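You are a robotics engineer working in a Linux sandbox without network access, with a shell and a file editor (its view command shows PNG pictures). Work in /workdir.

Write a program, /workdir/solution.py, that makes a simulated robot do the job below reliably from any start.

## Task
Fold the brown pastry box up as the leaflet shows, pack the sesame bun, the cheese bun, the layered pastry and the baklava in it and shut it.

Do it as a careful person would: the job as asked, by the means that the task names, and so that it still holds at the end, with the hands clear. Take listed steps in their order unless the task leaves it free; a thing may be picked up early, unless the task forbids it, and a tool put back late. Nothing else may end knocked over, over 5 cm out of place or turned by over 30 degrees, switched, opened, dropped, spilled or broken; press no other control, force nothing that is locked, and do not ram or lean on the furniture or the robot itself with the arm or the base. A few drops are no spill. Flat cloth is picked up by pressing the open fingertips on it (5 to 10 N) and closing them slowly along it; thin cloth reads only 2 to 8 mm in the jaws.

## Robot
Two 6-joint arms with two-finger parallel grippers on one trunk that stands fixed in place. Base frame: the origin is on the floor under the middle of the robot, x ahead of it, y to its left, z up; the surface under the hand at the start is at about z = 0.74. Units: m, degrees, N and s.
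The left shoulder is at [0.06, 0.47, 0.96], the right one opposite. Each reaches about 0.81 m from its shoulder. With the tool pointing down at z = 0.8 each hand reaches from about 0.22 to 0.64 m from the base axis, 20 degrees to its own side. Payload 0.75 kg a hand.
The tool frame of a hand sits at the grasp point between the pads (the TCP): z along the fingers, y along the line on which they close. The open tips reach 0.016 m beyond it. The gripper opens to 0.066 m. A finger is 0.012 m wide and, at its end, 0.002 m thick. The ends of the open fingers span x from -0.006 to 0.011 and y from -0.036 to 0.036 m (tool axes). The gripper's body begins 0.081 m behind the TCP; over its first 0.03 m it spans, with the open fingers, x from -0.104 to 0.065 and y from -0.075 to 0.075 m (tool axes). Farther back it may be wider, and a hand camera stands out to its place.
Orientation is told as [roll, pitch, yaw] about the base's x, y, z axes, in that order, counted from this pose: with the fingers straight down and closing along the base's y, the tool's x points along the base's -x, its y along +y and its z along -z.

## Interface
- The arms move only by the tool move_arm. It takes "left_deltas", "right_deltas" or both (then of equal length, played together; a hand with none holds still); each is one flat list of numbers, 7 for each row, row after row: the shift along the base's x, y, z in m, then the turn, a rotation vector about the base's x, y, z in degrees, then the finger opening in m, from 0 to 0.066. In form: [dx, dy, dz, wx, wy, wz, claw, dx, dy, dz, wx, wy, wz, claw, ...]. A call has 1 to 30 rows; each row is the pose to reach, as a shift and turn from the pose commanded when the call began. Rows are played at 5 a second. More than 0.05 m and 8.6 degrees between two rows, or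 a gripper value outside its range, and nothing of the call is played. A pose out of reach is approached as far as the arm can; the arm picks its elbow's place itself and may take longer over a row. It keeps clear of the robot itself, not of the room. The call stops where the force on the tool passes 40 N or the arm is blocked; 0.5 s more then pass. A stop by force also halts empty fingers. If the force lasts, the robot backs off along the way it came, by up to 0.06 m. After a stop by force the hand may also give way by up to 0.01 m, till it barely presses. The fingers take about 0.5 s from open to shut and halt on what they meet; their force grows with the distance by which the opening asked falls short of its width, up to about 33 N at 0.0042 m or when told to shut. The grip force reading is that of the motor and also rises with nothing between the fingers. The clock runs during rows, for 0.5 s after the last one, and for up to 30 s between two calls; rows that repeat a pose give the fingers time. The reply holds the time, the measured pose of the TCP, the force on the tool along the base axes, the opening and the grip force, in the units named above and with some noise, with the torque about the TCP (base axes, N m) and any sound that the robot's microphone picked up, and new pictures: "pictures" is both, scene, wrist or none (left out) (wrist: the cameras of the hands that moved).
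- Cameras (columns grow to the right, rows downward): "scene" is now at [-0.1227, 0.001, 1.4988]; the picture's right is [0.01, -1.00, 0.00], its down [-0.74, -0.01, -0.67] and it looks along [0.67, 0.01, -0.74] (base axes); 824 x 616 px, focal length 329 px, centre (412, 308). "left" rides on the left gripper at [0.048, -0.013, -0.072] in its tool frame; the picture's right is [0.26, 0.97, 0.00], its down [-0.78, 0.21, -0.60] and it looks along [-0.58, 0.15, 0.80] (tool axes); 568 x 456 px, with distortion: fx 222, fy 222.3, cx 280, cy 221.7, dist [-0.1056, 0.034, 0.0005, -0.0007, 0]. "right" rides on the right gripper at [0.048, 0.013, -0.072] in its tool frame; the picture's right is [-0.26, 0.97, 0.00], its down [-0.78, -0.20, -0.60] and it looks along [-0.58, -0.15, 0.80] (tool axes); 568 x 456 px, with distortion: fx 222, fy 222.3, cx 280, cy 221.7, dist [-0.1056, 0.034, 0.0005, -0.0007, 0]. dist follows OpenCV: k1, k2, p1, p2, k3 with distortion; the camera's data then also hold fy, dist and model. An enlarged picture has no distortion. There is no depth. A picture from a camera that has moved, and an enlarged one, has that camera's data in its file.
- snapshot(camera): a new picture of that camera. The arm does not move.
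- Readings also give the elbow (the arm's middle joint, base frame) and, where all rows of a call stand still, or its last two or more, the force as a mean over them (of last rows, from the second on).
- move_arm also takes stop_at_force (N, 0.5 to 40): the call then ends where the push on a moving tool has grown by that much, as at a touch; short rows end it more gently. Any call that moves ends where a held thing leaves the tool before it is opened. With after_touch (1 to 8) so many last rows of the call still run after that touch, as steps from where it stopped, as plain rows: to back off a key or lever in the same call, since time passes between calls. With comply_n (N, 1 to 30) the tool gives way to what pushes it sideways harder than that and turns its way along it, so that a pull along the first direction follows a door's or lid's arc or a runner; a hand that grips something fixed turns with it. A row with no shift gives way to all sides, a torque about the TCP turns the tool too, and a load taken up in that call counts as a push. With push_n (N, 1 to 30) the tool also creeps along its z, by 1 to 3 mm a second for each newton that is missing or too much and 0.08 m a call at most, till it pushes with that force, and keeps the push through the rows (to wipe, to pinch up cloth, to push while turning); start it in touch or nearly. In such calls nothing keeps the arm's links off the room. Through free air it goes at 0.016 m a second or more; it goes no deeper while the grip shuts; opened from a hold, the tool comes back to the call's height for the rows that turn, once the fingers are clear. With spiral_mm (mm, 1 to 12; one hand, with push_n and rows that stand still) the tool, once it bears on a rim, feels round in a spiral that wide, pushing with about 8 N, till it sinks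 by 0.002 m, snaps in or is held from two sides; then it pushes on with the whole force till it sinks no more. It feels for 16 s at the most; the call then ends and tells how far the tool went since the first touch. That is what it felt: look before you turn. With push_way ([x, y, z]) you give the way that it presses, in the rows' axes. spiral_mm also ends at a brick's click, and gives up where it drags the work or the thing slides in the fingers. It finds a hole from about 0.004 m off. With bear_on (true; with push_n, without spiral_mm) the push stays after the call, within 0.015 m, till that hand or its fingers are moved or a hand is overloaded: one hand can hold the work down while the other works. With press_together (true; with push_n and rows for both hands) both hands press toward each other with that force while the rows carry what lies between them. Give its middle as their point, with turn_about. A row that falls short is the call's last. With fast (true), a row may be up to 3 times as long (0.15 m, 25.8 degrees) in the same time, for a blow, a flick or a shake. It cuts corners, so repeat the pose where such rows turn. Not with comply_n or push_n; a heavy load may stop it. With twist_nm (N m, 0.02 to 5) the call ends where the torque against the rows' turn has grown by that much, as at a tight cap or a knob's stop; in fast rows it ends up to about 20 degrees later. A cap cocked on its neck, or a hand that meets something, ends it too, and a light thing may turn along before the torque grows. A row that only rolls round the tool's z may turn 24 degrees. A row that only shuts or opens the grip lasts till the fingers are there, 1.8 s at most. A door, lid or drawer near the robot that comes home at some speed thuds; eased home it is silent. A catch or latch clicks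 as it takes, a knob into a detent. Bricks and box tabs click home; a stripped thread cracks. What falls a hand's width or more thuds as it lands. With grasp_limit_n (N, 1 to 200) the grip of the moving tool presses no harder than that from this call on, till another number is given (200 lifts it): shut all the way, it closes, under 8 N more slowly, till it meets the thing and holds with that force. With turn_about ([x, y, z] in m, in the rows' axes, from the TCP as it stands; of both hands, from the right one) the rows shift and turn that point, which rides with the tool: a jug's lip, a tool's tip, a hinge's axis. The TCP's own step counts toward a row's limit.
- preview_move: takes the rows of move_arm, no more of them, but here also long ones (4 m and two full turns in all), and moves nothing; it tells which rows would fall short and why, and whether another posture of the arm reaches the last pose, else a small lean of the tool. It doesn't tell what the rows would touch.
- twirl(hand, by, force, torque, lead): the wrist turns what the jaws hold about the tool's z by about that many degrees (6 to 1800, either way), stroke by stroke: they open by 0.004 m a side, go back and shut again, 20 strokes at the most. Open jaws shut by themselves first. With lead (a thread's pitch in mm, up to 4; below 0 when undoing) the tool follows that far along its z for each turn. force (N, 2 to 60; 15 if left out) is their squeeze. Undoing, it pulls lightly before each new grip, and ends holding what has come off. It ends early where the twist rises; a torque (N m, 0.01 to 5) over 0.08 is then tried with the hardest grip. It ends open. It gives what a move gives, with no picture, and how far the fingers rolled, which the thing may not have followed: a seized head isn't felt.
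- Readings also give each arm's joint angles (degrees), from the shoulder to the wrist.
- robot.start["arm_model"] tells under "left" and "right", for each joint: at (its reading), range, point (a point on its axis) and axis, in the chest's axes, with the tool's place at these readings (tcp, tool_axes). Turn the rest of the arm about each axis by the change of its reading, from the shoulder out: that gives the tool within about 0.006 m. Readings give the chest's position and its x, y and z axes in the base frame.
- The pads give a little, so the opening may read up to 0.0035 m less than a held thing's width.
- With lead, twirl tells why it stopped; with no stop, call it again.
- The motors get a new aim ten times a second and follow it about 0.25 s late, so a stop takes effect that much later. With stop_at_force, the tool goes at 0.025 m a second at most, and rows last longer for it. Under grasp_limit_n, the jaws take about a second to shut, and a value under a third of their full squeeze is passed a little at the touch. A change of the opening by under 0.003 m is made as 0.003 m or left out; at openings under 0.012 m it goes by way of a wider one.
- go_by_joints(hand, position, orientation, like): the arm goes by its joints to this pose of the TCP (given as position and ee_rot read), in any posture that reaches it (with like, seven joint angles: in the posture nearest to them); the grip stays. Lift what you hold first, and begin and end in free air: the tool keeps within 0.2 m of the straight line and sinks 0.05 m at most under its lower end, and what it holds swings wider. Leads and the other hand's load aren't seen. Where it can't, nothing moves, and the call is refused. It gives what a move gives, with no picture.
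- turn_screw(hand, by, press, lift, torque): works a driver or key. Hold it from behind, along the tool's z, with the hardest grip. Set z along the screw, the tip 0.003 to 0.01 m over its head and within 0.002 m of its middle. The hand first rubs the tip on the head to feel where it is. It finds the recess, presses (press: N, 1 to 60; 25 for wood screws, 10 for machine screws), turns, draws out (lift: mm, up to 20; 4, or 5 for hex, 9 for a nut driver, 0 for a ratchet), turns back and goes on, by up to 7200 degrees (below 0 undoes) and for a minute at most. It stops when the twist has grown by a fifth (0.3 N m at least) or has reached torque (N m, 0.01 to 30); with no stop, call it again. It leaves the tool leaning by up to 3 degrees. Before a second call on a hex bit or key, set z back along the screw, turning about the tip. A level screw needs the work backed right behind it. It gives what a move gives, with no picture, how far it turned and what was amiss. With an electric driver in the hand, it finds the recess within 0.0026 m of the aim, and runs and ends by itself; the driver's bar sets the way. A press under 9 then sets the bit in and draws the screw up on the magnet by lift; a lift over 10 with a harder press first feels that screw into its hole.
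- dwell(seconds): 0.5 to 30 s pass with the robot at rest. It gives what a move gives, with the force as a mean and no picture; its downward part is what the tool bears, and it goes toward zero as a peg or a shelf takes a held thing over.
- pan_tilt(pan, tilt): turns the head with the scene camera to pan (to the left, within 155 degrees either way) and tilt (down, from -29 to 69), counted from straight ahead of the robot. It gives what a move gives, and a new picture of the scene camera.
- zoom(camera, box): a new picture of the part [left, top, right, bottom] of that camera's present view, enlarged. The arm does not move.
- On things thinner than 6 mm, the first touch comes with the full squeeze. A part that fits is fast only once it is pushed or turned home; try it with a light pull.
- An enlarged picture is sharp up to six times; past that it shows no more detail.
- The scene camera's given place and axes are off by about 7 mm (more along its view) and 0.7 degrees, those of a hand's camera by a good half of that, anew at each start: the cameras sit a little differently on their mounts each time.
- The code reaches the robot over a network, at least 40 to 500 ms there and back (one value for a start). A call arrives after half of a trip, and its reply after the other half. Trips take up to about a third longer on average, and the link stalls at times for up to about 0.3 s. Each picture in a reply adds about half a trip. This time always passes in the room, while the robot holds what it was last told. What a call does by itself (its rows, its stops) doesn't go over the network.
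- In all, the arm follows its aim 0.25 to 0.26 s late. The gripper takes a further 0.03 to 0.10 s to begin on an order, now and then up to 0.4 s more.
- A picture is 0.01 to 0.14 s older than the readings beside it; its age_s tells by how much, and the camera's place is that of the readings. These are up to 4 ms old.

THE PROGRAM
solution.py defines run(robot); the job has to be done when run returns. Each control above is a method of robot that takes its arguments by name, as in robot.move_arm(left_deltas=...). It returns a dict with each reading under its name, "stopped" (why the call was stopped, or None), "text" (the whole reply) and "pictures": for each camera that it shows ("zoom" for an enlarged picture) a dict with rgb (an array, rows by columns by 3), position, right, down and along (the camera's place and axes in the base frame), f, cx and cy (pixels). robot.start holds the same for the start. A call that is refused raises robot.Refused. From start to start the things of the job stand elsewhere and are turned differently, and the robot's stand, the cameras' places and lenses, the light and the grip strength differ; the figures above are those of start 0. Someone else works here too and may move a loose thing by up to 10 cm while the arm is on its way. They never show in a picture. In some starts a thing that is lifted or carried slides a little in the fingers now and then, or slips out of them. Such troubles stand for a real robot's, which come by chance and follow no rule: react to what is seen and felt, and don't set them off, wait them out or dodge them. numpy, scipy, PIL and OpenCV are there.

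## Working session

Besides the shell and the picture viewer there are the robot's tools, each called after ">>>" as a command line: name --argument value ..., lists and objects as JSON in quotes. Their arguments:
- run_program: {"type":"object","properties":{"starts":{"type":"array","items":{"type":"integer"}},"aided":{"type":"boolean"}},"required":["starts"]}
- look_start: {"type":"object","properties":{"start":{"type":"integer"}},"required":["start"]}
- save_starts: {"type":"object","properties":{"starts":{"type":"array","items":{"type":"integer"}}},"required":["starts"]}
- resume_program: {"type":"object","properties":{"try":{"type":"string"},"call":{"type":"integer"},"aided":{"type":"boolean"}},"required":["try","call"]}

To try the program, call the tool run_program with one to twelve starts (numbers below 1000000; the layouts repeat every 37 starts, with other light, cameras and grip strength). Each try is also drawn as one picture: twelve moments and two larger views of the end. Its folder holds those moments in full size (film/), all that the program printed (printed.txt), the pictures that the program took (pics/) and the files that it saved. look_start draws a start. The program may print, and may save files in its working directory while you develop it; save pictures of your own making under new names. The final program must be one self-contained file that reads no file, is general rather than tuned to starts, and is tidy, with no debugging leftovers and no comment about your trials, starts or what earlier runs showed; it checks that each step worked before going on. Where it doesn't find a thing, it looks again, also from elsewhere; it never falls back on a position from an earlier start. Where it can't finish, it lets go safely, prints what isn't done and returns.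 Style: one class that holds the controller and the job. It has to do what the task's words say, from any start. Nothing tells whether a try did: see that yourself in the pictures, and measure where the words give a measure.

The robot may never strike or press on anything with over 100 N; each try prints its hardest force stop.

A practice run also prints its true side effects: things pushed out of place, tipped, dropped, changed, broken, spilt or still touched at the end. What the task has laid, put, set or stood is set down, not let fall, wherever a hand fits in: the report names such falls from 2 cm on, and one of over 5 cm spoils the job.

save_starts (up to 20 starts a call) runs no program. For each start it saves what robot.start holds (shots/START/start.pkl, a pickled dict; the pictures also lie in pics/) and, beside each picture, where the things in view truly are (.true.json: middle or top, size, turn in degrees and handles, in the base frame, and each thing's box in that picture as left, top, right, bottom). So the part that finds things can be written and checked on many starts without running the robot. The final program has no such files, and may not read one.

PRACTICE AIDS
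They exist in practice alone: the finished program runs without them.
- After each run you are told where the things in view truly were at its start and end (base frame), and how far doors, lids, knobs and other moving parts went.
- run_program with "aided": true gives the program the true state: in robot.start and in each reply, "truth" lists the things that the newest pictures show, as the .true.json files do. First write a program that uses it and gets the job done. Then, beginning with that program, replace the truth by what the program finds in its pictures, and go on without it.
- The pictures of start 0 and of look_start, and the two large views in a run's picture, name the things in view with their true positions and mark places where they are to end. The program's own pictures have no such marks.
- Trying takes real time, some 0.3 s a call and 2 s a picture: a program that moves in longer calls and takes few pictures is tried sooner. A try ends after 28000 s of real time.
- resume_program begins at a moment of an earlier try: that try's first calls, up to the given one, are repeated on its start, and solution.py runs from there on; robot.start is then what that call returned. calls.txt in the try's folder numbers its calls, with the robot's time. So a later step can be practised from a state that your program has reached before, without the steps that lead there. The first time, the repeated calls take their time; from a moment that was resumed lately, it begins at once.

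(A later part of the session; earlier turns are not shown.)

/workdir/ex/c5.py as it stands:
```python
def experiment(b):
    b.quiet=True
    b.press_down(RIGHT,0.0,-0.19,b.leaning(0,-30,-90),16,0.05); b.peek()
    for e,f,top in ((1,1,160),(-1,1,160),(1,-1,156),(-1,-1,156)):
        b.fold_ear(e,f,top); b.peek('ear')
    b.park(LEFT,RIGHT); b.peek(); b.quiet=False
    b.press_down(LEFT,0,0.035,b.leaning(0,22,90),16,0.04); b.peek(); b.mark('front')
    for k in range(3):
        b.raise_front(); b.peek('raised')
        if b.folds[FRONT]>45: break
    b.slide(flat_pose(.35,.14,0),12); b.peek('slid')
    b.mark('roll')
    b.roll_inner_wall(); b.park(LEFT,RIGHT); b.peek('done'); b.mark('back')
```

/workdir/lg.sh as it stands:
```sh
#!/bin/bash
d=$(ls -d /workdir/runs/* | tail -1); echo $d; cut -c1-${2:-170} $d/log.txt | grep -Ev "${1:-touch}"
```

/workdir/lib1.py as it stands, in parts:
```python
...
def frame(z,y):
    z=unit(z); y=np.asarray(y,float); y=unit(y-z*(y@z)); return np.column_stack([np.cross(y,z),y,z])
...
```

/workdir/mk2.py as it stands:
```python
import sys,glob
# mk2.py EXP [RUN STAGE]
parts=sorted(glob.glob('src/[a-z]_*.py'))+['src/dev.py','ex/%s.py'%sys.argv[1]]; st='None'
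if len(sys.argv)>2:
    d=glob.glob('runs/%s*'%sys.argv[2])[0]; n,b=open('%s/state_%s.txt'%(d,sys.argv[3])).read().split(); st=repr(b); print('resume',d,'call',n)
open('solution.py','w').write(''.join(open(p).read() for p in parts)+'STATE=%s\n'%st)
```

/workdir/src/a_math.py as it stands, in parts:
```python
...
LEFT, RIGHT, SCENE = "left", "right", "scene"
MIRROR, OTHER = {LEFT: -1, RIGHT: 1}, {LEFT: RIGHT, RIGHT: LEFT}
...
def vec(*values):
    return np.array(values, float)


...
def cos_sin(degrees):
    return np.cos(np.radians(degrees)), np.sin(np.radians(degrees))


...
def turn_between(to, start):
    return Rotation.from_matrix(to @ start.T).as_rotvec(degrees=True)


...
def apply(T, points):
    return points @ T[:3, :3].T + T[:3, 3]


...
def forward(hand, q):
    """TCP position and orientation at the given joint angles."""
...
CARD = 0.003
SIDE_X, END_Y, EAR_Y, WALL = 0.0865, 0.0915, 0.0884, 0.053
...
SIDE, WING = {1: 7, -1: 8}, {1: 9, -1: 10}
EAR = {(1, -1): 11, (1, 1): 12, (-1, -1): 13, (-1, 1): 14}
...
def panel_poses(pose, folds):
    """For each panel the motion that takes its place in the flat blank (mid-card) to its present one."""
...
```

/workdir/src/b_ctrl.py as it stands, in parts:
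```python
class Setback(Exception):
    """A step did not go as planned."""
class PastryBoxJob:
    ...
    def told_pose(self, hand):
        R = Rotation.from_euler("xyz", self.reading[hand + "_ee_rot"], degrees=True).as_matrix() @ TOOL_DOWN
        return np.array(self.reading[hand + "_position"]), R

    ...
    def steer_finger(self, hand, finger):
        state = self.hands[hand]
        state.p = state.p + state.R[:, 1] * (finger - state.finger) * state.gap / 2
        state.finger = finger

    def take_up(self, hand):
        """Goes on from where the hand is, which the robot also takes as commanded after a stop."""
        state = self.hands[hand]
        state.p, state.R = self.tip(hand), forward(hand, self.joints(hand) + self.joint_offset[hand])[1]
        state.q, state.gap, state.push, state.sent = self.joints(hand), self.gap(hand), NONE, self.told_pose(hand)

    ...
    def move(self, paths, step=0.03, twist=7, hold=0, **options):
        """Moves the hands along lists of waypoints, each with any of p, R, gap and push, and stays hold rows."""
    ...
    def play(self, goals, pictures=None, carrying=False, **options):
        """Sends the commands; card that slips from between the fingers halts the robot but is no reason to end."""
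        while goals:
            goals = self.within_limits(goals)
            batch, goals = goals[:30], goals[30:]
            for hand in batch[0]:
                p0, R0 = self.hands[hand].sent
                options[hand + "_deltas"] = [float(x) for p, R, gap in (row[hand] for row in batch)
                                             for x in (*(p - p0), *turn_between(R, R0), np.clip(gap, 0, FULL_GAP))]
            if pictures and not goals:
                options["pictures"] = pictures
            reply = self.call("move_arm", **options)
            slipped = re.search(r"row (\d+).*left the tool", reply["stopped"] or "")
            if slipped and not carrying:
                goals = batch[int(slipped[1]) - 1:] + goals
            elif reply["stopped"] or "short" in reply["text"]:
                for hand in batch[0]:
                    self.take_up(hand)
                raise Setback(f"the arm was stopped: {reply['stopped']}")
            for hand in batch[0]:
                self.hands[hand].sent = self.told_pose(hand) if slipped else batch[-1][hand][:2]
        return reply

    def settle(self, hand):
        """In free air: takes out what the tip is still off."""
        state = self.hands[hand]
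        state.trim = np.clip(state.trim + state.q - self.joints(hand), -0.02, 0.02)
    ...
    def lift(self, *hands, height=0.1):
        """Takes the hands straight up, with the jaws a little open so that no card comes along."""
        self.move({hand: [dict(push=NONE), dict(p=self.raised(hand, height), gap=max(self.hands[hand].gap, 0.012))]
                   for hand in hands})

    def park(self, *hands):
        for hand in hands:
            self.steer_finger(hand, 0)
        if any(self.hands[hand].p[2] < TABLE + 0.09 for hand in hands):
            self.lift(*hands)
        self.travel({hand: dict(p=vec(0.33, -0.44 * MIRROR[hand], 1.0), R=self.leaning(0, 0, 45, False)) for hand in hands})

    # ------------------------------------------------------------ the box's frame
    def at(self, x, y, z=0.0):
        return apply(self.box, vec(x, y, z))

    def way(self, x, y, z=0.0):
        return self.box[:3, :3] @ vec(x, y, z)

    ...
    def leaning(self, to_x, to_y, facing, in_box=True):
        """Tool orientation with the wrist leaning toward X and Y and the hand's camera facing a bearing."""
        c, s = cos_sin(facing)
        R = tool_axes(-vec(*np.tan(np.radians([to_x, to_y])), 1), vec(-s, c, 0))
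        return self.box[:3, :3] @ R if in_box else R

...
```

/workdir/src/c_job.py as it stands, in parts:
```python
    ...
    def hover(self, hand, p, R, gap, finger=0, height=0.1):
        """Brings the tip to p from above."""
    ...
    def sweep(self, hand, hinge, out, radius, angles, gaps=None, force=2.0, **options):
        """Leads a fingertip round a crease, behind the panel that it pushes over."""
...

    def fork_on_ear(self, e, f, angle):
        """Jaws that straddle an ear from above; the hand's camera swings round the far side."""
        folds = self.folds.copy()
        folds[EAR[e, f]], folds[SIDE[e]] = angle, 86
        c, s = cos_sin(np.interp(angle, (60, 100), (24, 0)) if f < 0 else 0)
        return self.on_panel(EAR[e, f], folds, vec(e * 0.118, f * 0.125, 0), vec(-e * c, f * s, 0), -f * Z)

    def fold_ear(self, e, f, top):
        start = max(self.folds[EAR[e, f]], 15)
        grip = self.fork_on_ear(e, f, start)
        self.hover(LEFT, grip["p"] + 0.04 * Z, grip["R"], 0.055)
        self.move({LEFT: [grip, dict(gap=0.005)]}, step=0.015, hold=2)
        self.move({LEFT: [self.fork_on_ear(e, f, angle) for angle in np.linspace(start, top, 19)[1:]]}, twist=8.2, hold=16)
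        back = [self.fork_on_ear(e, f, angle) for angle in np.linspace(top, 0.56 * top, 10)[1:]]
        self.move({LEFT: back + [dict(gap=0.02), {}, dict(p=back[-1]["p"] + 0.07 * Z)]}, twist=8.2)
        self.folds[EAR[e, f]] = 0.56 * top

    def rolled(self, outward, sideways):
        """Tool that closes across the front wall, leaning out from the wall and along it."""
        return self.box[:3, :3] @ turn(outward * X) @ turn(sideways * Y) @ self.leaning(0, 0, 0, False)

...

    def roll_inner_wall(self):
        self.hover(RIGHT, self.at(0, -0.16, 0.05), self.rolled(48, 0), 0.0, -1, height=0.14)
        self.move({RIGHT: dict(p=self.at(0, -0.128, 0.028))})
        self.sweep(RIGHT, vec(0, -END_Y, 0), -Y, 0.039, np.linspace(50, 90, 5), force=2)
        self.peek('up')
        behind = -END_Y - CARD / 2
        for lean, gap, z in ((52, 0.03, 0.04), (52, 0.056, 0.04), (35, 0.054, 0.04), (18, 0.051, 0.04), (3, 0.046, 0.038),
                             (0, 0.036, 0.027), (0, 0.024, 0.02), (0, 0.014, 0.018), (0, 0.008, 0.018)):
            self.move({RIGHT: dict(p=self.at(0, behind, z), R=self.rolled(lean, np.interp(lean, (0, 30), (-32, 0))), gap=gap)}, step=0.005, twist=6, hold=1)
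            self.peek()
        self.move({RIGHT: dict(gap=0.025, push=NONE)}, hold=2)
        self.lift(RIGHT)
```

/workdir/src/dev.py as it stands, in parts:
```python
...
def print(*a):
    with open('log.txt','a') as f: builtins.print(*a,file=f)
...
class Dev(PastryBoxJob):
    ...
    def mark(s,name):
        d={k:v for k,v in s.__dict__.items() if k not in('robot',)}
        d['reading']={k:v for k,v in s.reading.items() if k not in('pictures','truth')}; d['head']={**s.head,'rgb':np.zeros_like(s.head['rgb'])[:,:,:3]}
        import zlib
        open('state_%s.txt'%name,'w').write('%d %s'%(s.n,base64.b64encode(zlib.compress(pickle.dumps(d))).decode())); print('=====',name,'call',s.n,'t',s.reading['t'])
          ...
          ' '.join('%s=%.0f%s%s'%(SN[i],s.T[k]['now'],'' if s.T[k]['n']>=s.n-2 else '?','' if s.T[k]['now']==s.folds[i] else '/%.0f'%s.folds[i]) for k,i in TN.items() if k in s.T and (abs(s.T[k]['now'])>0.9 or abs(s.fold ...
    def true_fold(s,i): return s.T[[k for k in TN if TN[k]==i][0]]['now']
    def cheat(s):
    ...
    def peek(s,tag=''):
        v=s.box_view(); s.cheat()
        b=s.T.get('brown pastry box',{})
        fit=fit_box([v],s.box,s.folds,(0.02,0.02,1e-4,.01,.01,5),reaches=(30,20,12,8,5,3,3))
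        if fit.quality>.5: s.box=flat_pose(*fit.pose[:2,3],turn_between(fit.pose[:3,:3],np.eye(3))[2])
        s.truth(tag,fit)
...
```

View /workdir/m.png

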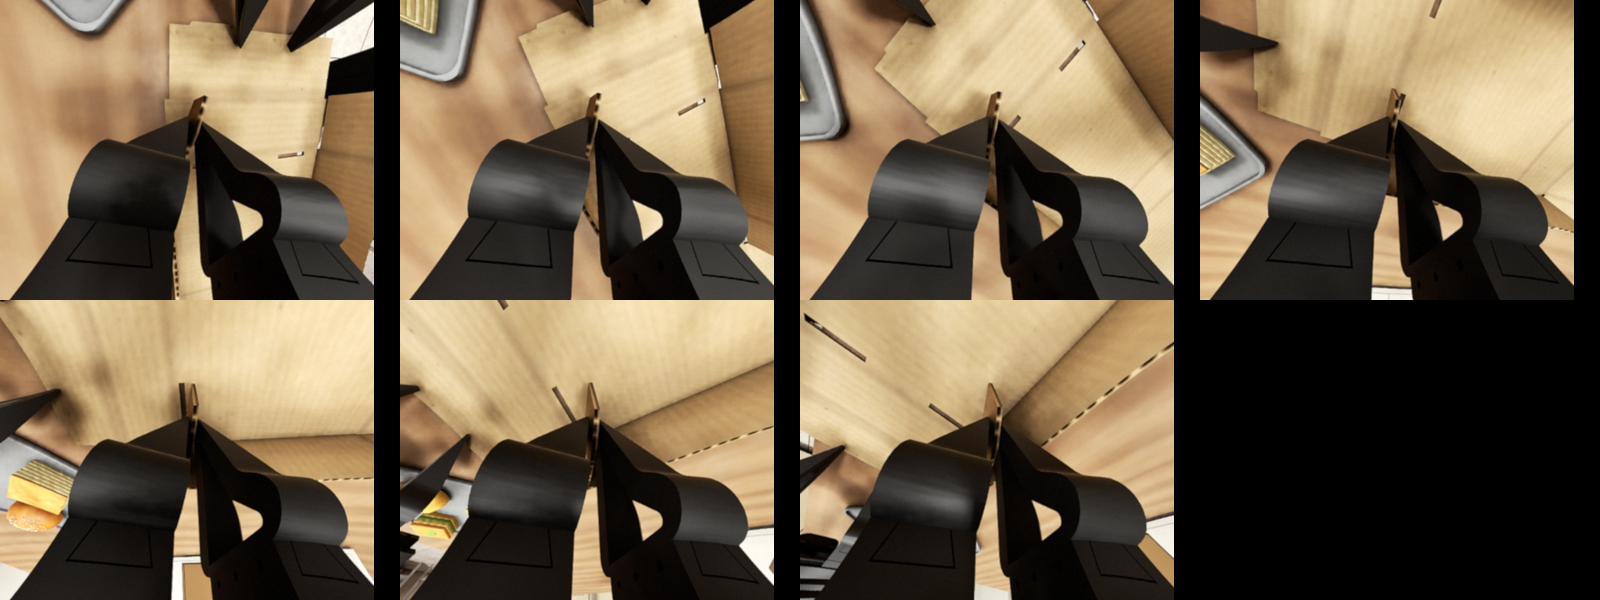

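```bash
cd /workdir && python3 - <<'E'
p='src/c_job.py'; s=open(p).read()
s=s.replace('''    def fork_on_ear(self, e, f, angle):''','''    def fork_on_ear(self, e, f, angle, side=86):''').replace("folds[EAR[e, f]], folds[SIDE[e]] = angle, 86","folds[EAR[e, f]], folds[SIDE[e]] = angle, side")
s=s.replace('''        self.hover(LEFT, grip["p"] + 0.04 * Z, grip["R"], 0.055)
        self.move({LEFT: [grip, dict(gap=0.005)]}, step=0.015, hold=2)
''','''        spot = self.fork_on_ear(e, f, self.folds[EAR[e, f]], self.folds[SIDE[e]])["p"]
        self.hover(LEFT, spot + 0.04 * Z, grip["R"], 0.045)
        self.move({LEFT: [dict(p=spot), dict(p=grip["p"], gap=0.005)]}, step=0.015, hold=2)
''')
a=s.index("    def roll_inner_wall")
s=s[:a]+'''    def roll_pose(self, front, over, lean):
        """One fingertip on the inner wall near its end, the other behind the front wall."""
        folds = np.zeros(PANEL_COUNT)
        folds[[FRONT, TOP, INNER]] = front, over / 2, over / 2
        p = apply(panel_poses(np.eye(4), folds)[INNER], vec(0, -0.193, -CARD / 2))
        gap = min((p[1] + END_Y + CARD / 2) / cos_sin(lean)[0], 0.06) if front > 85 else 0.06
        return dict(p=self.at(*p), R=self.rolled(lean, np.interp(lean, (0, 30), (-32, 0))), gap=gap)

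    def roll_inner_wall(self):
        first = self.roll_pose(self.folds[FRONT], self.folds[TOP] + self.folds[INNER], 35)
        self.hover(RIGHT, first["p"] - self.way(0, 0.025), first["R"], first["gap"], 1, height=0.14)
        for steps in (((60, 15, 35), (70, 25, 35), (80, 42, 35)), ((84, 60, 35), (87, 75, 32)), ((90, 90, 22),), ((90, 105, 12),),
                      ((90, 120, 5),), ((90, 135, 2),), ((90, 150, 0),), ((90, 165, 0),), ((90, 180, 0),)):
            self.move({RIGHT: [self.roll_pose(*step) for step in steps]}, step=0.01, twist=6, hold=1, grasp_limit_n=15, pictures="wrist")
            self.peek(str(steps[-1]))
        self.move({RIGHT: dict(gap=0.006)}, hold=4)
        self.peek('squeezed')
        self.move({RIGHT: dict(gap=0.025, p=self.hands[RIGHT].p + self.way(0, 0.007))}, hold=2)
        self.lift(RIGHT)
'''
open(p,'w').write(s)
E
python3 mk2.py c5 026 ears
```

```text
resume runs/026_start7 call 91
```

>>> resume_program --try "runs/026_start7" --call 91 --aided true

```text
start 7: the program ran to its end; ended at 346 s after 44 calls; force stops 0; side effects: pastry box is still touched; pastry box right back ear is still touched; picture: runs/036_start7/film.png
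truly, at the start (base frame, m): brown pastry box middle [0.502, 0.209, 0.741], turned 5.0 degrees; sesame bun middle [0.556, -0.139, 0.759], turned 137.0 degrees; brown pastry box inside top [0.502, 0.211, 0.743], turned 5.0 degrees; cheese bun middle [0.425, -0.159, 0.759], turned 137.0 degrees; layered pastry middle [0.496, -0.083, 0.757], turned 137.0 degrees; baklava middle [0.484, -0.215, 0.756], turned 137.0 degrees; brown pastry box left front ear middle [0.401, 0.082, 0.741], turned to -0.0 degrees (shut 90.0, open 0.0); brown pastry box left side middle [0.39, 0.199, 0.741], turned to 0.0 degrees (shut 90.0, open 0.0); brown pastry box front wall middle [0.514, 0.092, 0.741], turned to -0.0 degrees (shut 90.0, open 0.0); brown pastry box wall top middle [0.517, 0.062, 0.741], turned to -0.0 degrees (shut 90.0, open 0.0); brown pastry box inner wall middle [0.519, 0.033, 0.741], turned to -0.0 degrees (shut 90.0, open 0.0); brown pastry box left back ear middle [0.379, 0.316, 0.741], turned to 0.0 degrees (shut 90.0, open 0.0); pastry pan middle [0.49, -0.149, 0.744], turned 137.0 degrees; brown pastry box back wall middle [0.491, 0.327, 0.741], turned to -0.0 degrees (shut 90.0, open 0.0); brown pastry box right front ear middle [0.626, 0.103, 0.741], turned to -0.0 degrees (shut 90.0, open 0.0); brown pastry box right side middle [0.615, 0.22, 0.741], turned to 0.0 degrees (shut 90.0, open 0.0)
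truly, at the end (base frame, m): brown pastry box middle [0.346, 0.189, 0.741], turned 11.0 degrees; sesame bun middle [0.556, -0.139, 0.759], turned 137.0 degrees; brown pastry box inside top [0.346, 0.191, 0.743], turned 11.0 degrees; cheese bun middle [0.425, -0.159, 0.759], turned 137.0 degrees; layered pastry middle [0.496, -0.083, 0.757], turned 137.0 degrees; brown pastry box left front ear middle [0.3, 0.084, 0.775], turned to 77.9 degrees (shut 90.0, open 0.0); brown pastry box front wall middle [0.369, 0.073, 0.742], turned to 0.0 degrees (shut 90.0, open 0.0); brown pastry box back wall middle [0.324, 0.305, 0.741], turned to 0.0 degrees (shut 90.0, open 0.0); brown pastry box wall top middle [0.374, 0.044, 0.742], turned to -0.0 degrees (shut 90.0, open 0.0); brown pastry box left back ear middle [0.265, 0.266, 0.775], turned to 85.7 degrees (shut 90.0, open 0.0); brown pastry box right front ear middle [0.428, 0.112, 0.775], turned to 84.9 degrees (shut 90.0, open 0.0); brown pastry box right back ear middle [0.393, 0.291, 0.775], turned to 85.2 degrees (shut 90.0, open 0.0); brown pastry box inner wall middle [0.38, 0.015, 0.742], turned to 0.1 degrees (shut 90.0, open 0.0); brown pastry box left side middle [0.255, 0.171, 0.767], turned to 74.9 degrees (shut 90.0, open 0.0); brown pastry box right side middle [0.438, 0.207, 0.767], turned to 74.6 degrees (shut 90.0, open 0.0); brown pastry box lid middle [0.303, 0.416, 0.741], turned to -0.0 degrees (shut 90.0, open 0.0)
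truly, parts that move: brown pastry box left front ear turns from 90 (shut) to 0 (open) degrees: -0 at the start, -0 to 136.6 on the way, 77.9 at the end; brown pastry box left side turns from 90 (shut) to 0 (open) degrees: 0 at the start, 0 to 85 on the way, 74.9 at the end; brown pastry box front wall turns from 90 (shut) to 0 (open) degrees: -0 at the start, -1.2 to 0.1 on the way, 0 at the end; brown pastry box wall top turns from 90 (shut) to 0 (open) degrees: -0 at the start, -0.1 to 0.5 on the way, -0 at the end; brown pastry box inner wall turns from 90 (shut) to 0 (open) degrees: -0 at the start, -0 to 0.4 on the way, 0.1 at the end; brown pastry box left back ear turns from 90 (shut) to 0 (open) degrees: 0 at the start, 0 to 157.6 on the way, 85.7 at the end; brown pastry box back wall turns from 90 (shut) to 0 (open) degrees: -0 at the start, -0.3 to 0.3 on the way, 0 at the end; brown pastry box right front ear turns from 90 (shut) to 0 (open) degrees: -0 at the start, -0 to 151 on the way, 84.9 at the end
```

```bash
cd /workdir && ./lg.sh '^shot|hover|press_down|drag|fork|raise_front.* l B|sweep' 190| sed 's/est-true.* q / q /'
```

```text
/workdir/runs/036_start7
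  >  [95] true [0.362, 0.175, 0.742] 1.0 tilt 0  q 0.87 S+=75 S-=74
  > ear [102] true [0.362, 0.175, 0.742] 1.0 tilt 0  q 0.86 S+=75 S-=74 E+b=88
  > ear [109] true [0.365, 0.176, 0.742] 0.0 tilt 0  q 0.74 fw=-1 S+=75? S-=73 E+b=88 E-b=90
  > ear [116] true [0.365, 0.176, 0.742] 0.0 tilt 0  q 0.83 S+=75 S-=73 E+f=86 E+b=88 E-b=90
STOPPED stopped in row 7 (left hand): the held thing left the tool; the commanded pose is now the measured one []
  > ear [124] true [0.346, 0.189, 0.742] 11.0 tilt 0  q 0.30 S+=75 S-=75 E+f=85 E+b=87 E-f=78 E-b=89
  >  [127] true [0.346, 0.189, 0.742] 11.0 tilt 0  q 0.88 S+=75 S-=75 E+f=85 E+b=87 E-f=78 E-b=89
  >  [131] true [0.346, 0.189, 0.741] 11.0 tilt 0  q 0.88 S+=75 S-=75 E+f=85 E+b=85 E-f=78 E-b=86
===== front call 131 t 336.9
[134] raise_front:853 r B [ -11.6 -162.2   30.8] err [-11.6  41.3  29.8] F [-5.4 -5.6  1.2] g 66.0 q [59 61 42  6 69 41]
STOPPED None ['right hand out of reach, approached as far as the arm can: row 3 (row 3: joint 2 at its end (1 is at the shoulder); short by 0.005 m and 0.0 degrees)']
[135] raise_front:861 r B [  -9.2 -133.4   40.9] err [0. 0. 0.] F [-4.9 -6.5  1.2] g 66.0 q [61 70 22  6 78 44]
Traceback (most recent call last):
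  File "solution.py", line 953, in run
    try: experiment(b)
         ~~~~~~~~~~^^^
  File "solution.py", line 963, in experiment
    b.raise_front(); b.peek('raised')
    ~~~~~~~~~~~~~^^
  File "solution.py", line 861, in raise_front
    self.move({RIGHT: path, LEFT: [{}] * 4 + [dict(push=holding)]}, step=0.012)
    ~~~~~~~~~^^^^^^^^^^^^^^^^^^^^^^^^^^^^^^^^^^^^^^^^^^^^^^^^^^^^^^^^^^^^^^^^^^
  File "solution.py", line 917, in move
    try: return super().move(paths,**kw)
                ~~~~~~~~~~~~^^^^^^^^^^^^
  File "solution.py", line 490, in move
    reply = self.play([dict(zip(rows, poses)) for poses in zip(*(poses for poses, _ in planned.values()))], **options)
  File "solution.py", line 523, in play
    raise Setback(f"the arm was stopped: {reply['stopped']}")
<run_path>.Setback: the arm was stopped: None
```

```bash
cd /workdir
python3 - <<'E'
p='src/b_ctrl.py'; s=open(p).read()
s=s.replace('''            if slipped and not carrying:
                goals = batch[int(slipped[1]) - 1:] + goals
            elif reply["stopped"] or "short" in reply["text"]:
                for hand in batch[0]:
                    self.take_up(hand)
                raise Setback(f"the arm was stopped: {reply['stopped']}")
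            for hand in batch[0]:
                self.hands[hand].sent = self.told_pose(hand) if slipped else batch[-1][hand][:2]
''','''            if slipped and not carrying:
                resting = {hand: (*state.sent, state.gap) for hand, state in self.hands.items()}
                goals = [{**resting, **row} for row in batch[int(slipped[1]) - 1:] + goals]
                for hand, state in self.hands.items():
                    state.sent = self.told_pose(hand)
            elif reply["stopped"] or "short" in reply["text"]:
                for hand in (MIRROR if reply["stopped"] else batch[0]):
                    self.take_up(hand)
                raise Setback(f"the arm was stopped: {reply['stopped'] or 'out of reach'}")
            else:
                for hand, (p, R, _) in batch[-1].items():
                    self.hands[hand].sent = p, R
''')
s=s.replace('''R=self.leaning(0, 0, 45, False)) for hand in hands})
''','''R=self.leaning(0, 0, 45, False)) for hand in hands},
                    hold=1)
        for hand in hands:
            self.resync(hand)

    def resync(self, hand):
        """In free air: a hand that rests far from its goal shows that the robot's commanded pose is another."""
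        state = self.hands[hand]
        (p, R), (goal, axes) = self.told_pose(hand), forward(hand, state.q)
        if np.linalg.norm(p - goal) > 0.005 or np.linalg.norm(turn_between(R, axes)) > 1.5:
            state.sent = state.sent[0] + p - goal, R @ axes.T @ state.sent[1]
''')
open(p,'w').write(s)
p='src/c_job.py'; s=open(p).read()
s=s.replace('dict(p=grip["p"], gap=0.005)]}, step=0.015, hold=2)','dict(p=grip["p"], gap=0.0)]}, step=0.015, hold=4, grasp_limit_n=12)')
s=s.replace("twist=8.2, hold=16)","twist=8.2, hold=14)")
open(p,'w').write(s)
p='src/dev.py'; s=open(p).read()
s=s.replace("    def true_fold","    def resync(s,h):\n        p=s.hands[h].sent[0]; super().resync(h)\n        if s.hands[h].sent[0] is not p: print('RESYNC',h,(s.hands[h].sent[0]-p)*1e3)\n    def true_fold")
open(p,'w').write(s)
E
sed -i 's/(1,1,160),(-1,1,160),(1,-1,156),(-1,-1,156)/(1,1,158),(-1,1,158),(1,-1,154),(-1,-1,154)/' ex/c5.py; python3 mk2.py c5 026 ears
```

```text
resume runs/026_start7 call 91
```

>>> resume_program --try "runs/026_start7" --call 91 --aided true

```text
start 7: the program ran to its end; ended at 412 s after 89 calls; force stops 0; side effects: none; picture: runs/037_start7/film.png
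truly, at the start (base frame, m): brown pastry box middle [0.502, 0.209, 0.741], turned 5.0 degrees; sesame bun middle [0.556, -0.139, 0.759], turned 137.0 degrees; brown pastry box inside top [0.502, 0.211, 0.743], turned 5.0 degrees; cheese bun middle [0.425, -0.159, 0.759], turned 137.0 degrees; layered pastry middle [0.496, -0.083, 0.757], turned 137.0 degrees; baklava middle [0.484, -0.215, 0.756], turned 137.0 degrees; brown pastry box left front ear middle [0.401, 0.082, 0.741], turned to -0.0 degrees (shut 90.0, open 0.0); brown pastry box left side middle [0.39, 0.199, 0.741], turned to 0.0 degrees (shut 90.0, open 0.0); brown pastry box front wall middle [0.514, 0.092, 0.741], turned to -0.0 degrees (shut 90.0, open 0.0); brown pastry box wall top middle [0.517, 0.062, 0.741], turned to -0.0 degrees (shut 90.0, open 0.0); brown pastry box inner wall middle [0.519, 0.033, 0.741], turned to -0.0 degrees (shut 90.0, open 0.0); brown pastry box left back ear middle [0.379, 0.316, 0.741], turned to 0.0 degrees (shut 90.0, open 0.0); pastry pan middle [0.49, -0.149, 0.744], turned 137.0 degrees; brown pastry box back wall middle [0.491, 0.327, 0.741], turned to -0.0 degrees (shut 90.0, open 0.0); brown pastry box right front ear middle [0.626, 0.103, 0.741], turned to -0.0 degrees (shut 90.0, open 0.0); brown pastry box right side middle [0.615, 0.22, 0.741], turned to 0.0 degrees (shut 90.0, open 0.0)
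truly, at the end (base frame, m): brown pastry box middle [0.352, 0.139, 0.741], turned 1.0 degrees; sesame bun middle [0.556, -0.139, 0.759], turned 137.0 degrees; brown pastry box inside top [0.352, 0.141, 0.743], turned 1.0 degrees; cheese bun middle [0.425, -0.159, 0.759], turned 137.0 degrees; layered pastry middle [0.496, -0.083, 0.757], turned 137.0 degrees; baklava middle [0.484, -0.215, 0.756], turned 137.0 degrees; brown pastry box lid flap middle [0.348, 0.479, 0.742], turned to 0.0 degrees (shut 90.0, open 0.0); brown pastry box lid middle [0.349, 0.37, 0.742], turned to -0.0 degrees (shut 90.0, open 0.0); brown pastry box left lid wing middle [0.247, 0.373, 0.742], turned to 0.1 degrees (shut 90.0, open 0.0); brown pastry box right lid wing middle [0.452, 0.375, 0.742], turned to 0.0 degrees (shut 90.0, open 0.0); brown pastry box left back ear middle [0.283, 0.228, 0.776], turned to 86.8 degrees (shut 90.0, open 0.0); brown pastry box back wall middle [0.35, 0.257, 0.742], turned to 0.0 degrees (shut 90.0, open 0.0); brown pastry box right back ear middle [0.418, 0.229, 0.776], turned to 87.8 degrees (shut 90.0, open 0.0); brown pastry box left side middle [0.256, 0.138, 0.767], turned to 70.4 degrees (shut 90.0, open 0.0); brown pastry box right side middle [0.447, 0.14, 0.767], turned to 70.4 degrees (shut 90.0, open 0.0); pastry pan middle [0.49, -0.149, 0.744], turned 137.0 degrees
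truly, parts that move: brown pastry box left front ear turns from 90 (shut) to 0 (open) degrees: -0 at the start, -0 to 153.8 on the way, 88.3 at the end; brown pastry box left side turns from 90 (shut) to 0 (open) degrees: 0 at the start, 0 to 84.9 on the way, 70.4 at the end; brown pastry box front wall turns from 90 (shut) to 0 (open) degrees: -0 at the start, -2.8 to 103.8 on the way, 66.6 at the end; brown pastry box wall top turns from 90 (shut) to 0 (open) degrees: -0 at the start, -0.5 to 55.1 on the way, 30.2 at the end; brown pastry box inner wall turns from 90 (shut) to 0 (open) degrees: -0 at the start, -0.4 to 21.2 on the way, 9 at the end; brown pastry box left back ear turns from 90 (shut) to 0 (open) degrees: 0 at the start, 0 to 155.3 on the way, 86.8 at the end; brown pastry box back wall turns from 90 (shut) to 0 (open) degrees: -0 at the start, -0.2 to 0.5 on the way, 0 at the end; brown pastry box right front ear turns from 90 (shut) to 0 (open) degrees: -0 at the start, -0 to 152.3 on the way, 88.5 at the end
```

```bash
cd /workdir && ./lg.sh '^shot|hover|press_down|drag|fork|raise_front.* l B|sweep' 190| sed 's/est-true.* q / q /'
```

```text
/workdir/runs/037_start7
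  >  [95] true [0.362, 0.176, 0.742] 1.0 tilt 0  q 0.87 S+=75 S-=74
  > ear [102] true [0.362, 0.176, 0.742] 1.0 tilt 0  q 0.87 S+=75 S-=74 E+b=89
  > ear [109] true [0.362, 0.176, 0.742] 1.0 tilt 0  q 0.83 fw=-1 S+=75 S-=75 E+b=89 E-b=89
  > ear [116] true [0.362, 0.176, 0.742] 1.0 tilt 0  q 0.93 S+=75 S-=75 E+f=87 E+b=89 E-b=89
  > ear [123] true [0.362, 0.176, 0.742] 1.0 tilt 0  q 0.87 S+=75 S-=75 E+f=87 E+b=89 E-f=86 E-b=89
  >  [126] true [0.362, 0.176, 0.742] 1.0 tilt 0  q 0.89 S+=75 S-=75 E+f=87 E+b=89 E-f=86 E-b=89
  >  [130] true [0.362, 0.175, 0.741] 1.0 tilt 0  q 0.88 S+=75 S-=75 E+f=87 E+b=88 E-f=86 E-b=87
===== front call 130 t 336.1
[133] raise_front:867 r B [  -1.8 -203.6    2.5] err [-1.8 -0.1  1.5] F [ -2.7 -12.4   7.4] g 66.0 q [57 52 66  2 54 54]
[134] raise_front:875 r B [  -3.4 -128.    23. ] err [-3.4  0.6 -1. ] F [-1.8 -1.7  2.5] g 66.0 q [57 51 66 20 40 41]
  > pried [135] true [0.365, 0.179, 0.741] 2.0 tilt 0  q 0.89 fw=1 S+=75 S-=75 E+f=87 E+b=88 E-f=86 E-b=87
  > held [137] true [0.366, 0.179, 0.741] 2.0 tilt 0  q 0.88 fw=1 S+=75 S-=75 E+f=87 E+b=88 E-f=86 E-b=87
[139] raise_front:880 r B [   3.  -176.4  126.8] err [ 3.  -1.4  1.8] F [ 3.4  6.6 -0.7] g 66.0 q [53 36 73 19 48 41]
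  > raised [140] true [0.366, 0.179, 0.741] 2.0 tilt 0  q 0.89 fw=1 S+=75 S-=75 E+f=87 E+b=88 E-f=86 E-b=87
[143] raise_front:867 r B [  -1.8 -203.3    2.6] err [-1.8  0.2  1.6] F [ -3.4 -12.9   5.5] g 66.0 q [57 54 63  2 56 52]
[144] raise_front:875 r B [   2.  -132.    23.7] err [ 2.  -3.8 -0.3] F [-1.4 -5.1  1.9] g 66.0 q [56 53 63 19 43 41]
  > pried [145] true [0.366, 0.179, 0.741] 2.0 tilt 0  q 0.85 fw=36 top=12 in=8 S+=75 S-=75 E+f=87 E+b=88 E-f=86 E-b=87
  > held [147] true [0.366, 0.179, 0.741] 2.0 tilt 0  q 0.88 fw=96 top=6 in=5 S+=74 S-=73 E+f=114 E+b=88 E-f=112 E-b=87
[149] raise_front:880 r B [   0.5 -175.1  128.3] err [ 0.5 -0.1  3.3] F [ 4.5  5.1 -1.2] g 66.0 q [53 36 73 19 49 39]
  > raised [150] true [0.366, 0.179, 0.741] 2.0 tilt 0  q 0.80 fw=51 top=6 in=5 S+=74 S-=73 E+f=87 E+b=88 E-f=88 E-b=87
[151] slide:781 l B [-20.5  -6.3   5.9] err [3.5 1.2 1. ] F [-1.5  5.5 13.1] g 40.5 q [ 38  29 118  39  27  91]
  > slid [152] true [0.351, 0.139, 0.741] 0.0 tilt 0  q 0.87 fw=50 top=6 in=5 S+=74 S-=73 E+f=87 E+b=88 E-f=88 E-b=87
===== roll call 152 t 375.8
[156] roll_inner_wall:895 r B [  3.2 -80.7  98.8] err [ 3.2 -1.8  2.2] F [-2.2 -7.   1.6] g 59.8 q [54 38 86 34 32 26]
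  > (80, 42, 35) [157] true [0.351, 0.139, 0.741] 0.0 tilt 0  q 0.82 fw=91 top=10 in=8 S+=74 S-=73 E+f=94 E+b=88 E-f=94 E-b=87
[158] roll_inner_wall:895 r B [  5.2 -52.3  80.5] err [ 5.2 -0.9  5.8] F [-4.7 -7.6  4.9] g 49.2 q [56 44 75 26 35 36]
  > (87, 75, 32) [159] true [0.351, 0.139, 0.741] 0.0 tilt 0  q 0.89 fw=99 top=31 in=16 S+=72 S-=71 E+f=129 E+b=88 E-f=125 E-b=87
[160] roll_inner_wall:895 r B [  5.6 -44.5  71.6] err [ 5.6  0.7 10.3] F [-4.3 -9.6  4.8] g 52.0 q [62 46 70  0 38 61]
  > (90, 90, 22) [161] true [0.351, 0.139, 0.741] 0.0 tilt 0  q 0.89 fw=101 top=44 in=16 S+=71 S-=70 E+f=136 E+b=88 E-f=131 E-b=87
[162] roll_inner_wall:895 r B [  5.2 -41.7  68.9] err [ 5.2  3.8 19. ] F [ -5.4 -12.1  11. ] g 48.3 q [ 68  49  63 -22  47  79]
  > (90, 105, 12) [163] true [0.351, 0.139, 0.741] 0.0 tilt 0  q 0.90 fw=103 top=47 in=18 S+=70 S-=70 E+f=141 E+b=88 E-f=144 E-b=87
[164] roll_inner_wall:895 r B [  5.  -39.7  66.9] err [ 5.   9.  27.9] F [ -5.3 -11.4  13.8] g 43.9 q [ 71  53  57 -33  55  86]
  > (90, 120, 5) [165] true [0.351, 0.139, 0.741] 0.0 tilt 0  q 0.87 fw=104 top=48 in=19 S+=70 S-=71 E+f=146 E+b=88 E-f=145 E-b=87
[166] roll_inner_wall:895 r B [  5.  -39.3  66.2] err [ 5.  15.2 36.8] F [-5.1 -7.9 17.3] g 38.0 q [ 73  55  55 -39  57  89]
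  > (90, 135, 2) [167] true [0.351, 0.139, 0.741] 1.0 tilt 0  q 0.89 fw=104 top=49 in=20 S+=71 S-=72 E+f=147 E+b=88 E-f=147 E-b=87
[168] roll_inner_wall:895 r B [  4.7 -40.1  65.4] err [ 4.7 22.3 43.7] F [-2.  -2.2 17.2] g 30.8 q [ 74  56  55 -42  57  90]
  > (90, 150, 0) [169] true [0.351, 0.139, 0.741] 1.0 tilt 0  q 0.88 fw=103 top=49 in=21 S+=71 S-=72 E+f=148 E+b=88 E-f=148 E-b=87
[170] roll_inner_wall:895 r B [  3.6 -46.9  65.2] err [ 3.6 25.1 48.9] F [ 1.5 10.8 13.7] g 21.4 q [ 74  55  57 -42  56  91]
  > (90, 165, 0) [171] true [0.351, 0.138, 0.741] 1.0 tilt 0  q 0.87 fw=102 top=51 in=21 S+=71 S-=72 E+f=148 E+b=88 E-f=148 E-b=87
[172] roll_inner_wall:895 r B [  3.  -55.5  64.3] err [ 3.  27.  50.8] F [-0.4 10.9 13.9] g 10.6 q [ 74  54  59 -43  55  92]
  > (90, 180, 0) [173] true [0.351, 0.138, 0.741] 1.0 tilt 0  q 0.90 fw=102 top=53 in=19 S+=71 S-=72 E+f=148 E+b=88 E-f=147 E-b=87
[174] roll_inner_wall:897 r B [  3.7 -55.7  63.5] err [ 3.7 26.8 50. ] F [-4.9 -5.8 22.8] g 8.7 q [ 74  54  58 -43  55  92]
  > squeezed [175] true [0.351, 0.138, 0.741] 1.0 tilt 0  q 0.87 fw=102 top=55 in=17 S+=73 S-=73 E+f=150 E+b=88 E-f=150 E-b=87
[176] roll_inner_wall:899 r B [  4.3 -51.9  63.8] err [ 4.3 23.5 50.3] F [-1.5  5.5 14.3] g 25.1 q [ 74  53  60 -43  55  92]
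  > done [180] true [0.352, 0.139, 0.741] 1.0 tilt 0  q 0.75 fw=67 top=30 in=9 S+=70 S-=70 E+f=88 E+b=88 E-f=88 E-b=87
===== back call 180 t 411.4
```

```bash
cd /workdir
python3 - <<'E'
p='src/c_job.py'; s=open(p).read()
a=s.index("    def roll_pose")
s=s[:a]+'''    def on_inner_wall(self, front, over, reach):
        """A point of the inner wall's outer face, in the box's frame."""
        folds = np.zeros(PANEL_COUNT)
        folds[[FRONT, TOP, INNER]] = front, over / 2, over / 2
        return apply(panel_poses(np.eye(4), folds)[INNER], vec(0, -0.152 - reach, -CARD / 2))

    def crease_top(self):
        start = self.on_inner_wall(self.folds[FRONT], self.folds[TOP] + self.folds[INNER], 0.044)
        self.hover(RIGHT, self.at(*(start - 0.02 * Y)), self.rolled(25, 0), 0.0, height=0.14)
        for steps in (((55, 15), (57, 35)), ((57, 55),), ((55, 75),), ((50, 95),), ((42, 112),), ((30, 128),), ((20, 145),), ((12, 165),)):
            self.move({RIGHT: [dict(p=self.at(*self.on_inner_wall(*step, 0.044)) - self.way(0, 0.002)) for step in steps]}, step=0.01)
            self.peek(str(steps[-1]))
        self.move({RIGHT: {}}, hold=10)
        self.move({RIGHT: [dict(p=self.at(*self.on_inner_wall(*step, 0.04))) for step in ((15, 145), (20, 120), (25, 90), (25, 70))]})
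        self.lift(RIGHT, height=0.12)

    def roll_pose(self, front, over, lean, reach):
        """One fingertip on the inner wall near its end, the other behind the front wall."""
        p = self.on_inner_wall(front, over, reach)
        gap = min((p[1] + END_Y + CARD / 2) / cos_sin(lean)[0], 0.06)
        return dict(p=self.at(*p), R=self.rolled(lean, np.interp(lean, (0, 30), (-32, 0))), gap=gap)

    def roll_inner_wall(self):
        self.hover(RIGHT, self.at(0, -0.155, 0.035), self.rolled(35, 0), 0.06, -1, height=0.14)
        self.sweep(RIGHT, vec(0, -END_Y, 0), -Y, 0.04, np.linspace(45, 87, 6), force=0)
        self.peek('up')
        self.steer_finger(RIGHT, 1)
        for step in ((89, 75, 33, 0.044), (89, 90, 22, 0.042), (90, 105, 12, 0.04), (90, 120, 5, 0.039), (90, 135, 2, 0.038),
                     (90, 150, 0, 0.037), (90, 165, 0, 0.036), (90, 180, 0, 0.036)):
            self.move({RIGHT: self.roll_pose(*step)}, step=0.01, twist=6, hold=1, grasp_limit_n=15, pictures="wrist")
            self.peek(str(step))
        self.move({RIGHT: dict(gap=0.006)}, hold=4)
        self.peek('squeezed')
        self.move({RIGHT: dict(gap=0.025, p=self.hands[RIGHT].p + self.way(0, 0.007))}, hold=2)
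        self.lift(RIGHT)
'''
open(p,'w').write(s)
E
cat > ex/c7.py <<'E'
def experiment(b):
    b.crease_top(); b.peek('creased'); b.mark('creased')
    b.roll_inner_wall(); b.park(LEFT,RIGHT); b.peek('done'); b.mark('back')
E
python3 mk2.py c7 037 roll
```

```text
resume runs/037_start7 call 152
```

>>> resume_program --try "runs/037_start7" --call 152 --aided true

```text
start 7: the program ran to its end; ended at 434 s after 51 calls; force stops 0; side effects: none; picture: runs/038_start7/film.png
truly, at the start (base frame, m): brown pastry box middle [0.502, 0.209, 0.741], turned 5.0 degrees; sesame bun middle [0.556, -0.139, 0.759], turned 137.0 degrees; brown pastry box inside top [0.502, 0.211, 0.743], turned 5.0 degrees; cheese bun middle [0.425, -0.159, 0.759], turned 137.0 degrees; layered pastry middle [0.496, -0.083, 0.757], turned 137.0 degrees; baklava middle [0.484, -0.215, 0.756], turned 137.0 degrees; brown pastry box left front ear middle [0.401, 0.082, 0.741], turned to -0.0 degrees (shut 90.0, open 0.0); brown pastry box left side middle [0.39, 0.199, 0.741], turned to 0.0 degrees (shut 90.0, open 0.0); brown pastry box front wall middle [0.514, 0.092, 0.741], turned to -0.0 degrees (shut 90.0, open 0.0); brown pastry box wall top middle [0.517, 0.062, 0.741], turned to -0.0 degrees (shut 90.0, open 0.0); brown pastry box inner wall middle [0.519, 0.033, 0.741], turned to -0.0 degrees (shut 90.0, open 0.0); brown pastry box left back ear middle [0.379, 0.316, 0.741], turned to 0.0 degrees (shut 90.0, open 0.0); pastry pan middle [0.49, -0.149, 0.744], turned 137.0 degrees; brown pastry box back wall middle [0.491, 0.327, 0.741], turned to -0.0 degrees (shut 90.0, open 0.0); brown pastry box right front ear middle [0.626, 0.103, 0.741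], turned to -0.0 degrees (shut 90.0, open 0.0); brown pastry box right side middle [0.615, 0.22, 0.741], turned to 0.0 degrees (shut 90.0, open 0.0)
truly, at the end (base frame, m): brown pastry box middle [0.347, 0.154, 0.742], turned -3.0 degrees; sesame bun middle [0.556, -0.139, 0.759], turned 137.0 degrees; brown pastry box inside top [0.347, 0.155, 0.743], turned -3.0 degrees; cheese bun middle [0.425, -0.159, 0.759], turned 137.0 degrees; layered pastry middle [0.496, -0.083, 0.757], turned 137.0 degrees; baklava middle [0.484, -0.215, 0.756], turned 137.0 degrees; brown pastry box lid flap middle [0.367, 0.493, 0.742], turned to 0.0 degrees (shut 90.0, open 0.0); brown pastry box lid middle [0.36, 0.385, 0.741], turned to 0.0 degrees (shut 90.0, open 0.0); brown pastry box left lid wing middle [0.258, 0.394, 0.742], turned to 0.1 degrees (shut 90.0, open 0.0); brown pastry box left back ear middle [0.279, 0.248, 0.779], turned to 86.8 degrees (shut 90.0, open 0.0); brown pastry box right lid wing middle [0.463, 0.382, 0.742], turned to 0.0 degrees (shut 90.0, open 0.0); brown pastry box back wall middle [0.353, 0.272, 0.742], turned to -0.0 degrees (shut 90.0, open 0.0); brown pastry box right back ear middle [0.424, 0.239, 0.778], turned to 87.8 degrees (shut 90.0, open 0.0); brown pastry box left side middle [0.248, 0.16, 0.765], turned to 61.9 degrees (shut 90.0, open 0.0); brown pastry box right side middle [0.445, 0.148, 0.765], turned to 63.6 degrees (shut 90.0, open 0.0); pastry pan middle [0.49, -0.149, 0.744], turned 137.0 degrees
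truly, parts that move: brown pastry box left front ear turns from 90 (shut) to 0 (open) degrees: -0 at the start, -0 to 153.8 on the way, 87.8 at the end; brown pastry box left side turns from 90 (shut) to 0 (open) degrees: 0 at the start, 0 to 84.9 on the way, 61.9 at the end; brown pastry box front wall turns from 90 (shut) to 0 (open) degrees: -0 at the start, -2.8 to 105.4 on the way, 71.8 at the end; brown pastry box wall top turns from 90 (shut) to 0 (open) degrees: -0 at the start, -11.4 to 29.5 on the way, 2.8 at the end; brown pastry box inner wall turns from 90 (shut) to 0 (open) degrees: -0 at the start, -7.7 to 8.6 on the way, 1.6 at the end; brown pastry box left back ear turns from 90 (shut) to 0 (open) degrees: 0 at the start, 0 to 155.3 on the way, 86.8 at the end; brown pastry box back wall turns from 90 (shut) to 0 (open) degrees: -0 at the start, -0.2 to 15.2 on the way, -0 at the end; brown pastry box right front ear turns from 90 (shut) to 0 (open) degrees: -0 at the start, -0 to 152.3 on the way, 86.9 at the end
```

```bash
cd /workdir && ./lg.sh '^shot|hover|press_down|drag|fork|raise_front.* l B' 190| sed 's/ true .*est-true.* q / q /; s/E[+-]b=[0-9?]*//g'
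```

```text
/workdir/runs/038_start7
[156] crease_top:892 r B [   1.1 -125.5   98.2] err [ 1.1 -1.1  1. ] F [-3.2 -6.1  0.8] g 0.0 q [55 36 82 17 42 42]
  > (57, 35) [157] q 0.87 fw=68 top=7 in=5 S+=74 S-=73 E+f=87  E-f=88 
[158] crease_top:892 r B [   0.9 -110.    95.4] err [ 0.9 -2.   0.6] F [-3.2 -6.4  0.5] g 0.0 q [56 38 78 16 44 44]
  > (57, 55) [159] q 0.85 fw=76 top=7 in=5 S+=74 S-=73 E+f=87  E-f=88 
[160] crease_top:892 r B [  2.  -98.1  88.4] err [ 2.  -1.6  1.3] F [-3.4 -7.3  0.3] g 0.0 q [57 41 74 15 44 45]
  > (55, 75) [161] q 0.85 fw=83 top=7 in=5 S+=74 S-=73 E+f=87  E-f=88 
[162] crease_top:892 r B [  2.2 -92.9  78. ] err [ 2.2 -1.5  2. ] F [-2.4 -5.9  1.9] g 0.0 q [57 42 74 16 43 45]
  > (50, 95) [163] q 0.85 fw=88 top=7 in=5 S+=74 S-=73 E+f=89  E-f=89 
[164] crease_top:892 r B [  1.1 -93.6  66.3] err [ 1.1 -0.6  1.2] F [1.  0.2 2.6] g 0.0 q [57 43 75 16 41 44]
  > (42, 112) [165] q 0.86 fw=90 top=7 in=5 S+=74 S-=73 E+f=90  E-f=90 
[166] crease_top:892 r B [  0.5 -92.3  62.4] err [0.5 6.3 9. ] F [1.3 1.7 9.4] g 0.0 q [57 43 76 18 40 42]
  > (30, 128) [167] q 0.84 fw=91 top=7 in=5 S+=74 S-=73 E+f=93  E-f=92 
[168] crease_top:892 r B [  0.4 -89.2  62. ] err [ 0.4 11.7 22.1] F [-2.1 -1.  14.9] g 0.0 q [57 43 76 19 38 41]
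  > (20, 145) [169] q 0.86 fw=94 top=7 in=5 S+=74 S-=73 E+f=106  E-f=105 
[170] crease_top:892 r B [  1.  -84.3  57.6] err [ 1.  16.6 33.8] F [-4.6 -2.3 22.4] g 0.0 q [57 44 76 20 36 40]
  > (12, 165) [171] q 0.89 fw=100 top=1 in=5 S+=72 S-=70 E+f=136  E-f=129 
[172] crease_top:894 r B [  1.  -83.4  57.3] err [ 1.1 17.7 33.5] F [-4.  -2.7 19.5] g 0.0 q [57 44 76 20 36 40]
[173] crease_top:895 r B [  -8.  -133.3   67.6] err [-8.   8.  -2.8] F [ 4.4 14.7 -9.6] g 0.0 q [55 37 87 21 37 37]
  > creased [175] q 0.38 fw=47 top=24 in=6 bw=15 S+=70 S-=66 E+f=87  E-f=88 
===== creased call 175 t 399.3
[179] sweep:821 r B [   1.8 -100.6   37. ] err [ 1.8 -5.5 -4.3] F [ -4.7 -10.9   0.7] g 60.7 q [56 45 78 32 32 29]
  > up [180] q 0.90 fw=96 top=11 in=5 S+=69 S-=66 E+f=106  E-f=104 
[181] roll_inner_wall:911 r B [  4.9 -45.9  77.8] err [4.9 0.1 3.7] F [ 4.8  4.  -2.8] g 56.6 q [57 42 81 28 29 37]
  > (89, 75, 33, 0.044) [182] q 0.88 fw=90 top=10 in=4 S+=69 S-=66 E+f=106  E-f=93 
[183] roll_inner_wall:911 r B [  2.3 -46.   63.2] err [ 2.3 -0.7  1.1] F [-2.3 -7.9  2. ] g 50.8 q [63 44 75 -2 36 66]
  > (89, 90, 22, 0.042) [184] q 0.87 fw=91 top=10 in=4 S+=69 S-=66 E+f=106?  E-f=94 
[185] roll_inner_wall:911 r B [  1.8 -47.   52.7] err [ 1.8 -0.5  2.6] F [-2.  -6.5  2.2] g 48.3 q [ 68  48  68 -23  46  84]
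  > (90, 105, 12, 0.04) [186] q 0.90 fw=90 top=10 in=4 S+=69 S-=66 E+f=92  E-f=92 
[187] roll_inner_wall:911 r B [  1.9 -51.1  43. ] err [ 1.9 -0.6  3. ] F [-1.  -8.5  2. ] g 43.0 q [ 72  53  62 -33  54  90]
  > (90, 120, 5, 0.039) [188] q 0.86 fw=90 top=9 in=3 S+=69 S-=66 E+f=92  E-f=92 
[189] roll_inner_wall:911 r B [  6.9 -53.9  45. ] err [ 6.9  2.7 13.4] F [-1.4 -9.7  9.8] g 37.3 q [ 72  54  59 -37  58  92]
  > (90, 135, 2, 0.038) [190] q 0.90 fw=93 top=7 in=2 S+=69 S-=66 E+f=98  E-f=97 
[191] roll_inner_wall:911 r B [  9.2 -59.   46.6] err [ 9.2  5.4 21.4] F [-0.7 -7.2 13.8] g 29.4 q [ 73  55  59 -40  59  93]
  > (90, 150, 0, 0.037) [192] q 0.90 fw=97 top=4 S+=68 S-=66 E+f=110  E-f=106 
[193] roll_inner_wall:911 r B [  9.7 -67.2  47.2] err [ 9.7  6.1 26.1] F [1.6 2.2 8.3] g 20.2 q [ 73  54  61 -40  58  94]
  > (90, 165, 0, 0.036) [194] q 0.92 fw=98 in=-3 S+=67 S-=65 E+f=113  E-f=110 
[195] roll_inner_wall:911 r B [ 10.4 -75.4  47.3] err [10.4  7.1 28.8] F [ 1.9  1.  11.8] g 11.3 q [ 73  53  63 -41  57  95]
  > (90, 180, 0, 0.036) [196] q 0.93 fw=99 top=-4 in=-6 S+=66 S-=64 E+f=118  E-f=114 
[197] roll_inner_wall:913 r B [ 11.7 -75.2  45.9] err [10.8  7.5 27.4] F [-0.7 -8.4 17.5] g 7.1 q [ 73  54  62 -41  58  95]
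  > squeezed [198] q 0.91 fw=105 top=-11 in=-8 S+=64 S-=62 E+f=141  E-f=137 
[199] roll_inner_wall:915 r B [ 12.5 -65.2  48.4] err [10.4 10.2 29.9] F [3.1 4.6 9.9] g 25.3 q [ 73  53  63 -41  57  95]
  > done [203] q 0.37 fw=72 top=3 in=2 S+=64 S-=62 E+f=87  E-f=88 
===== back call 203 t 433.3
```

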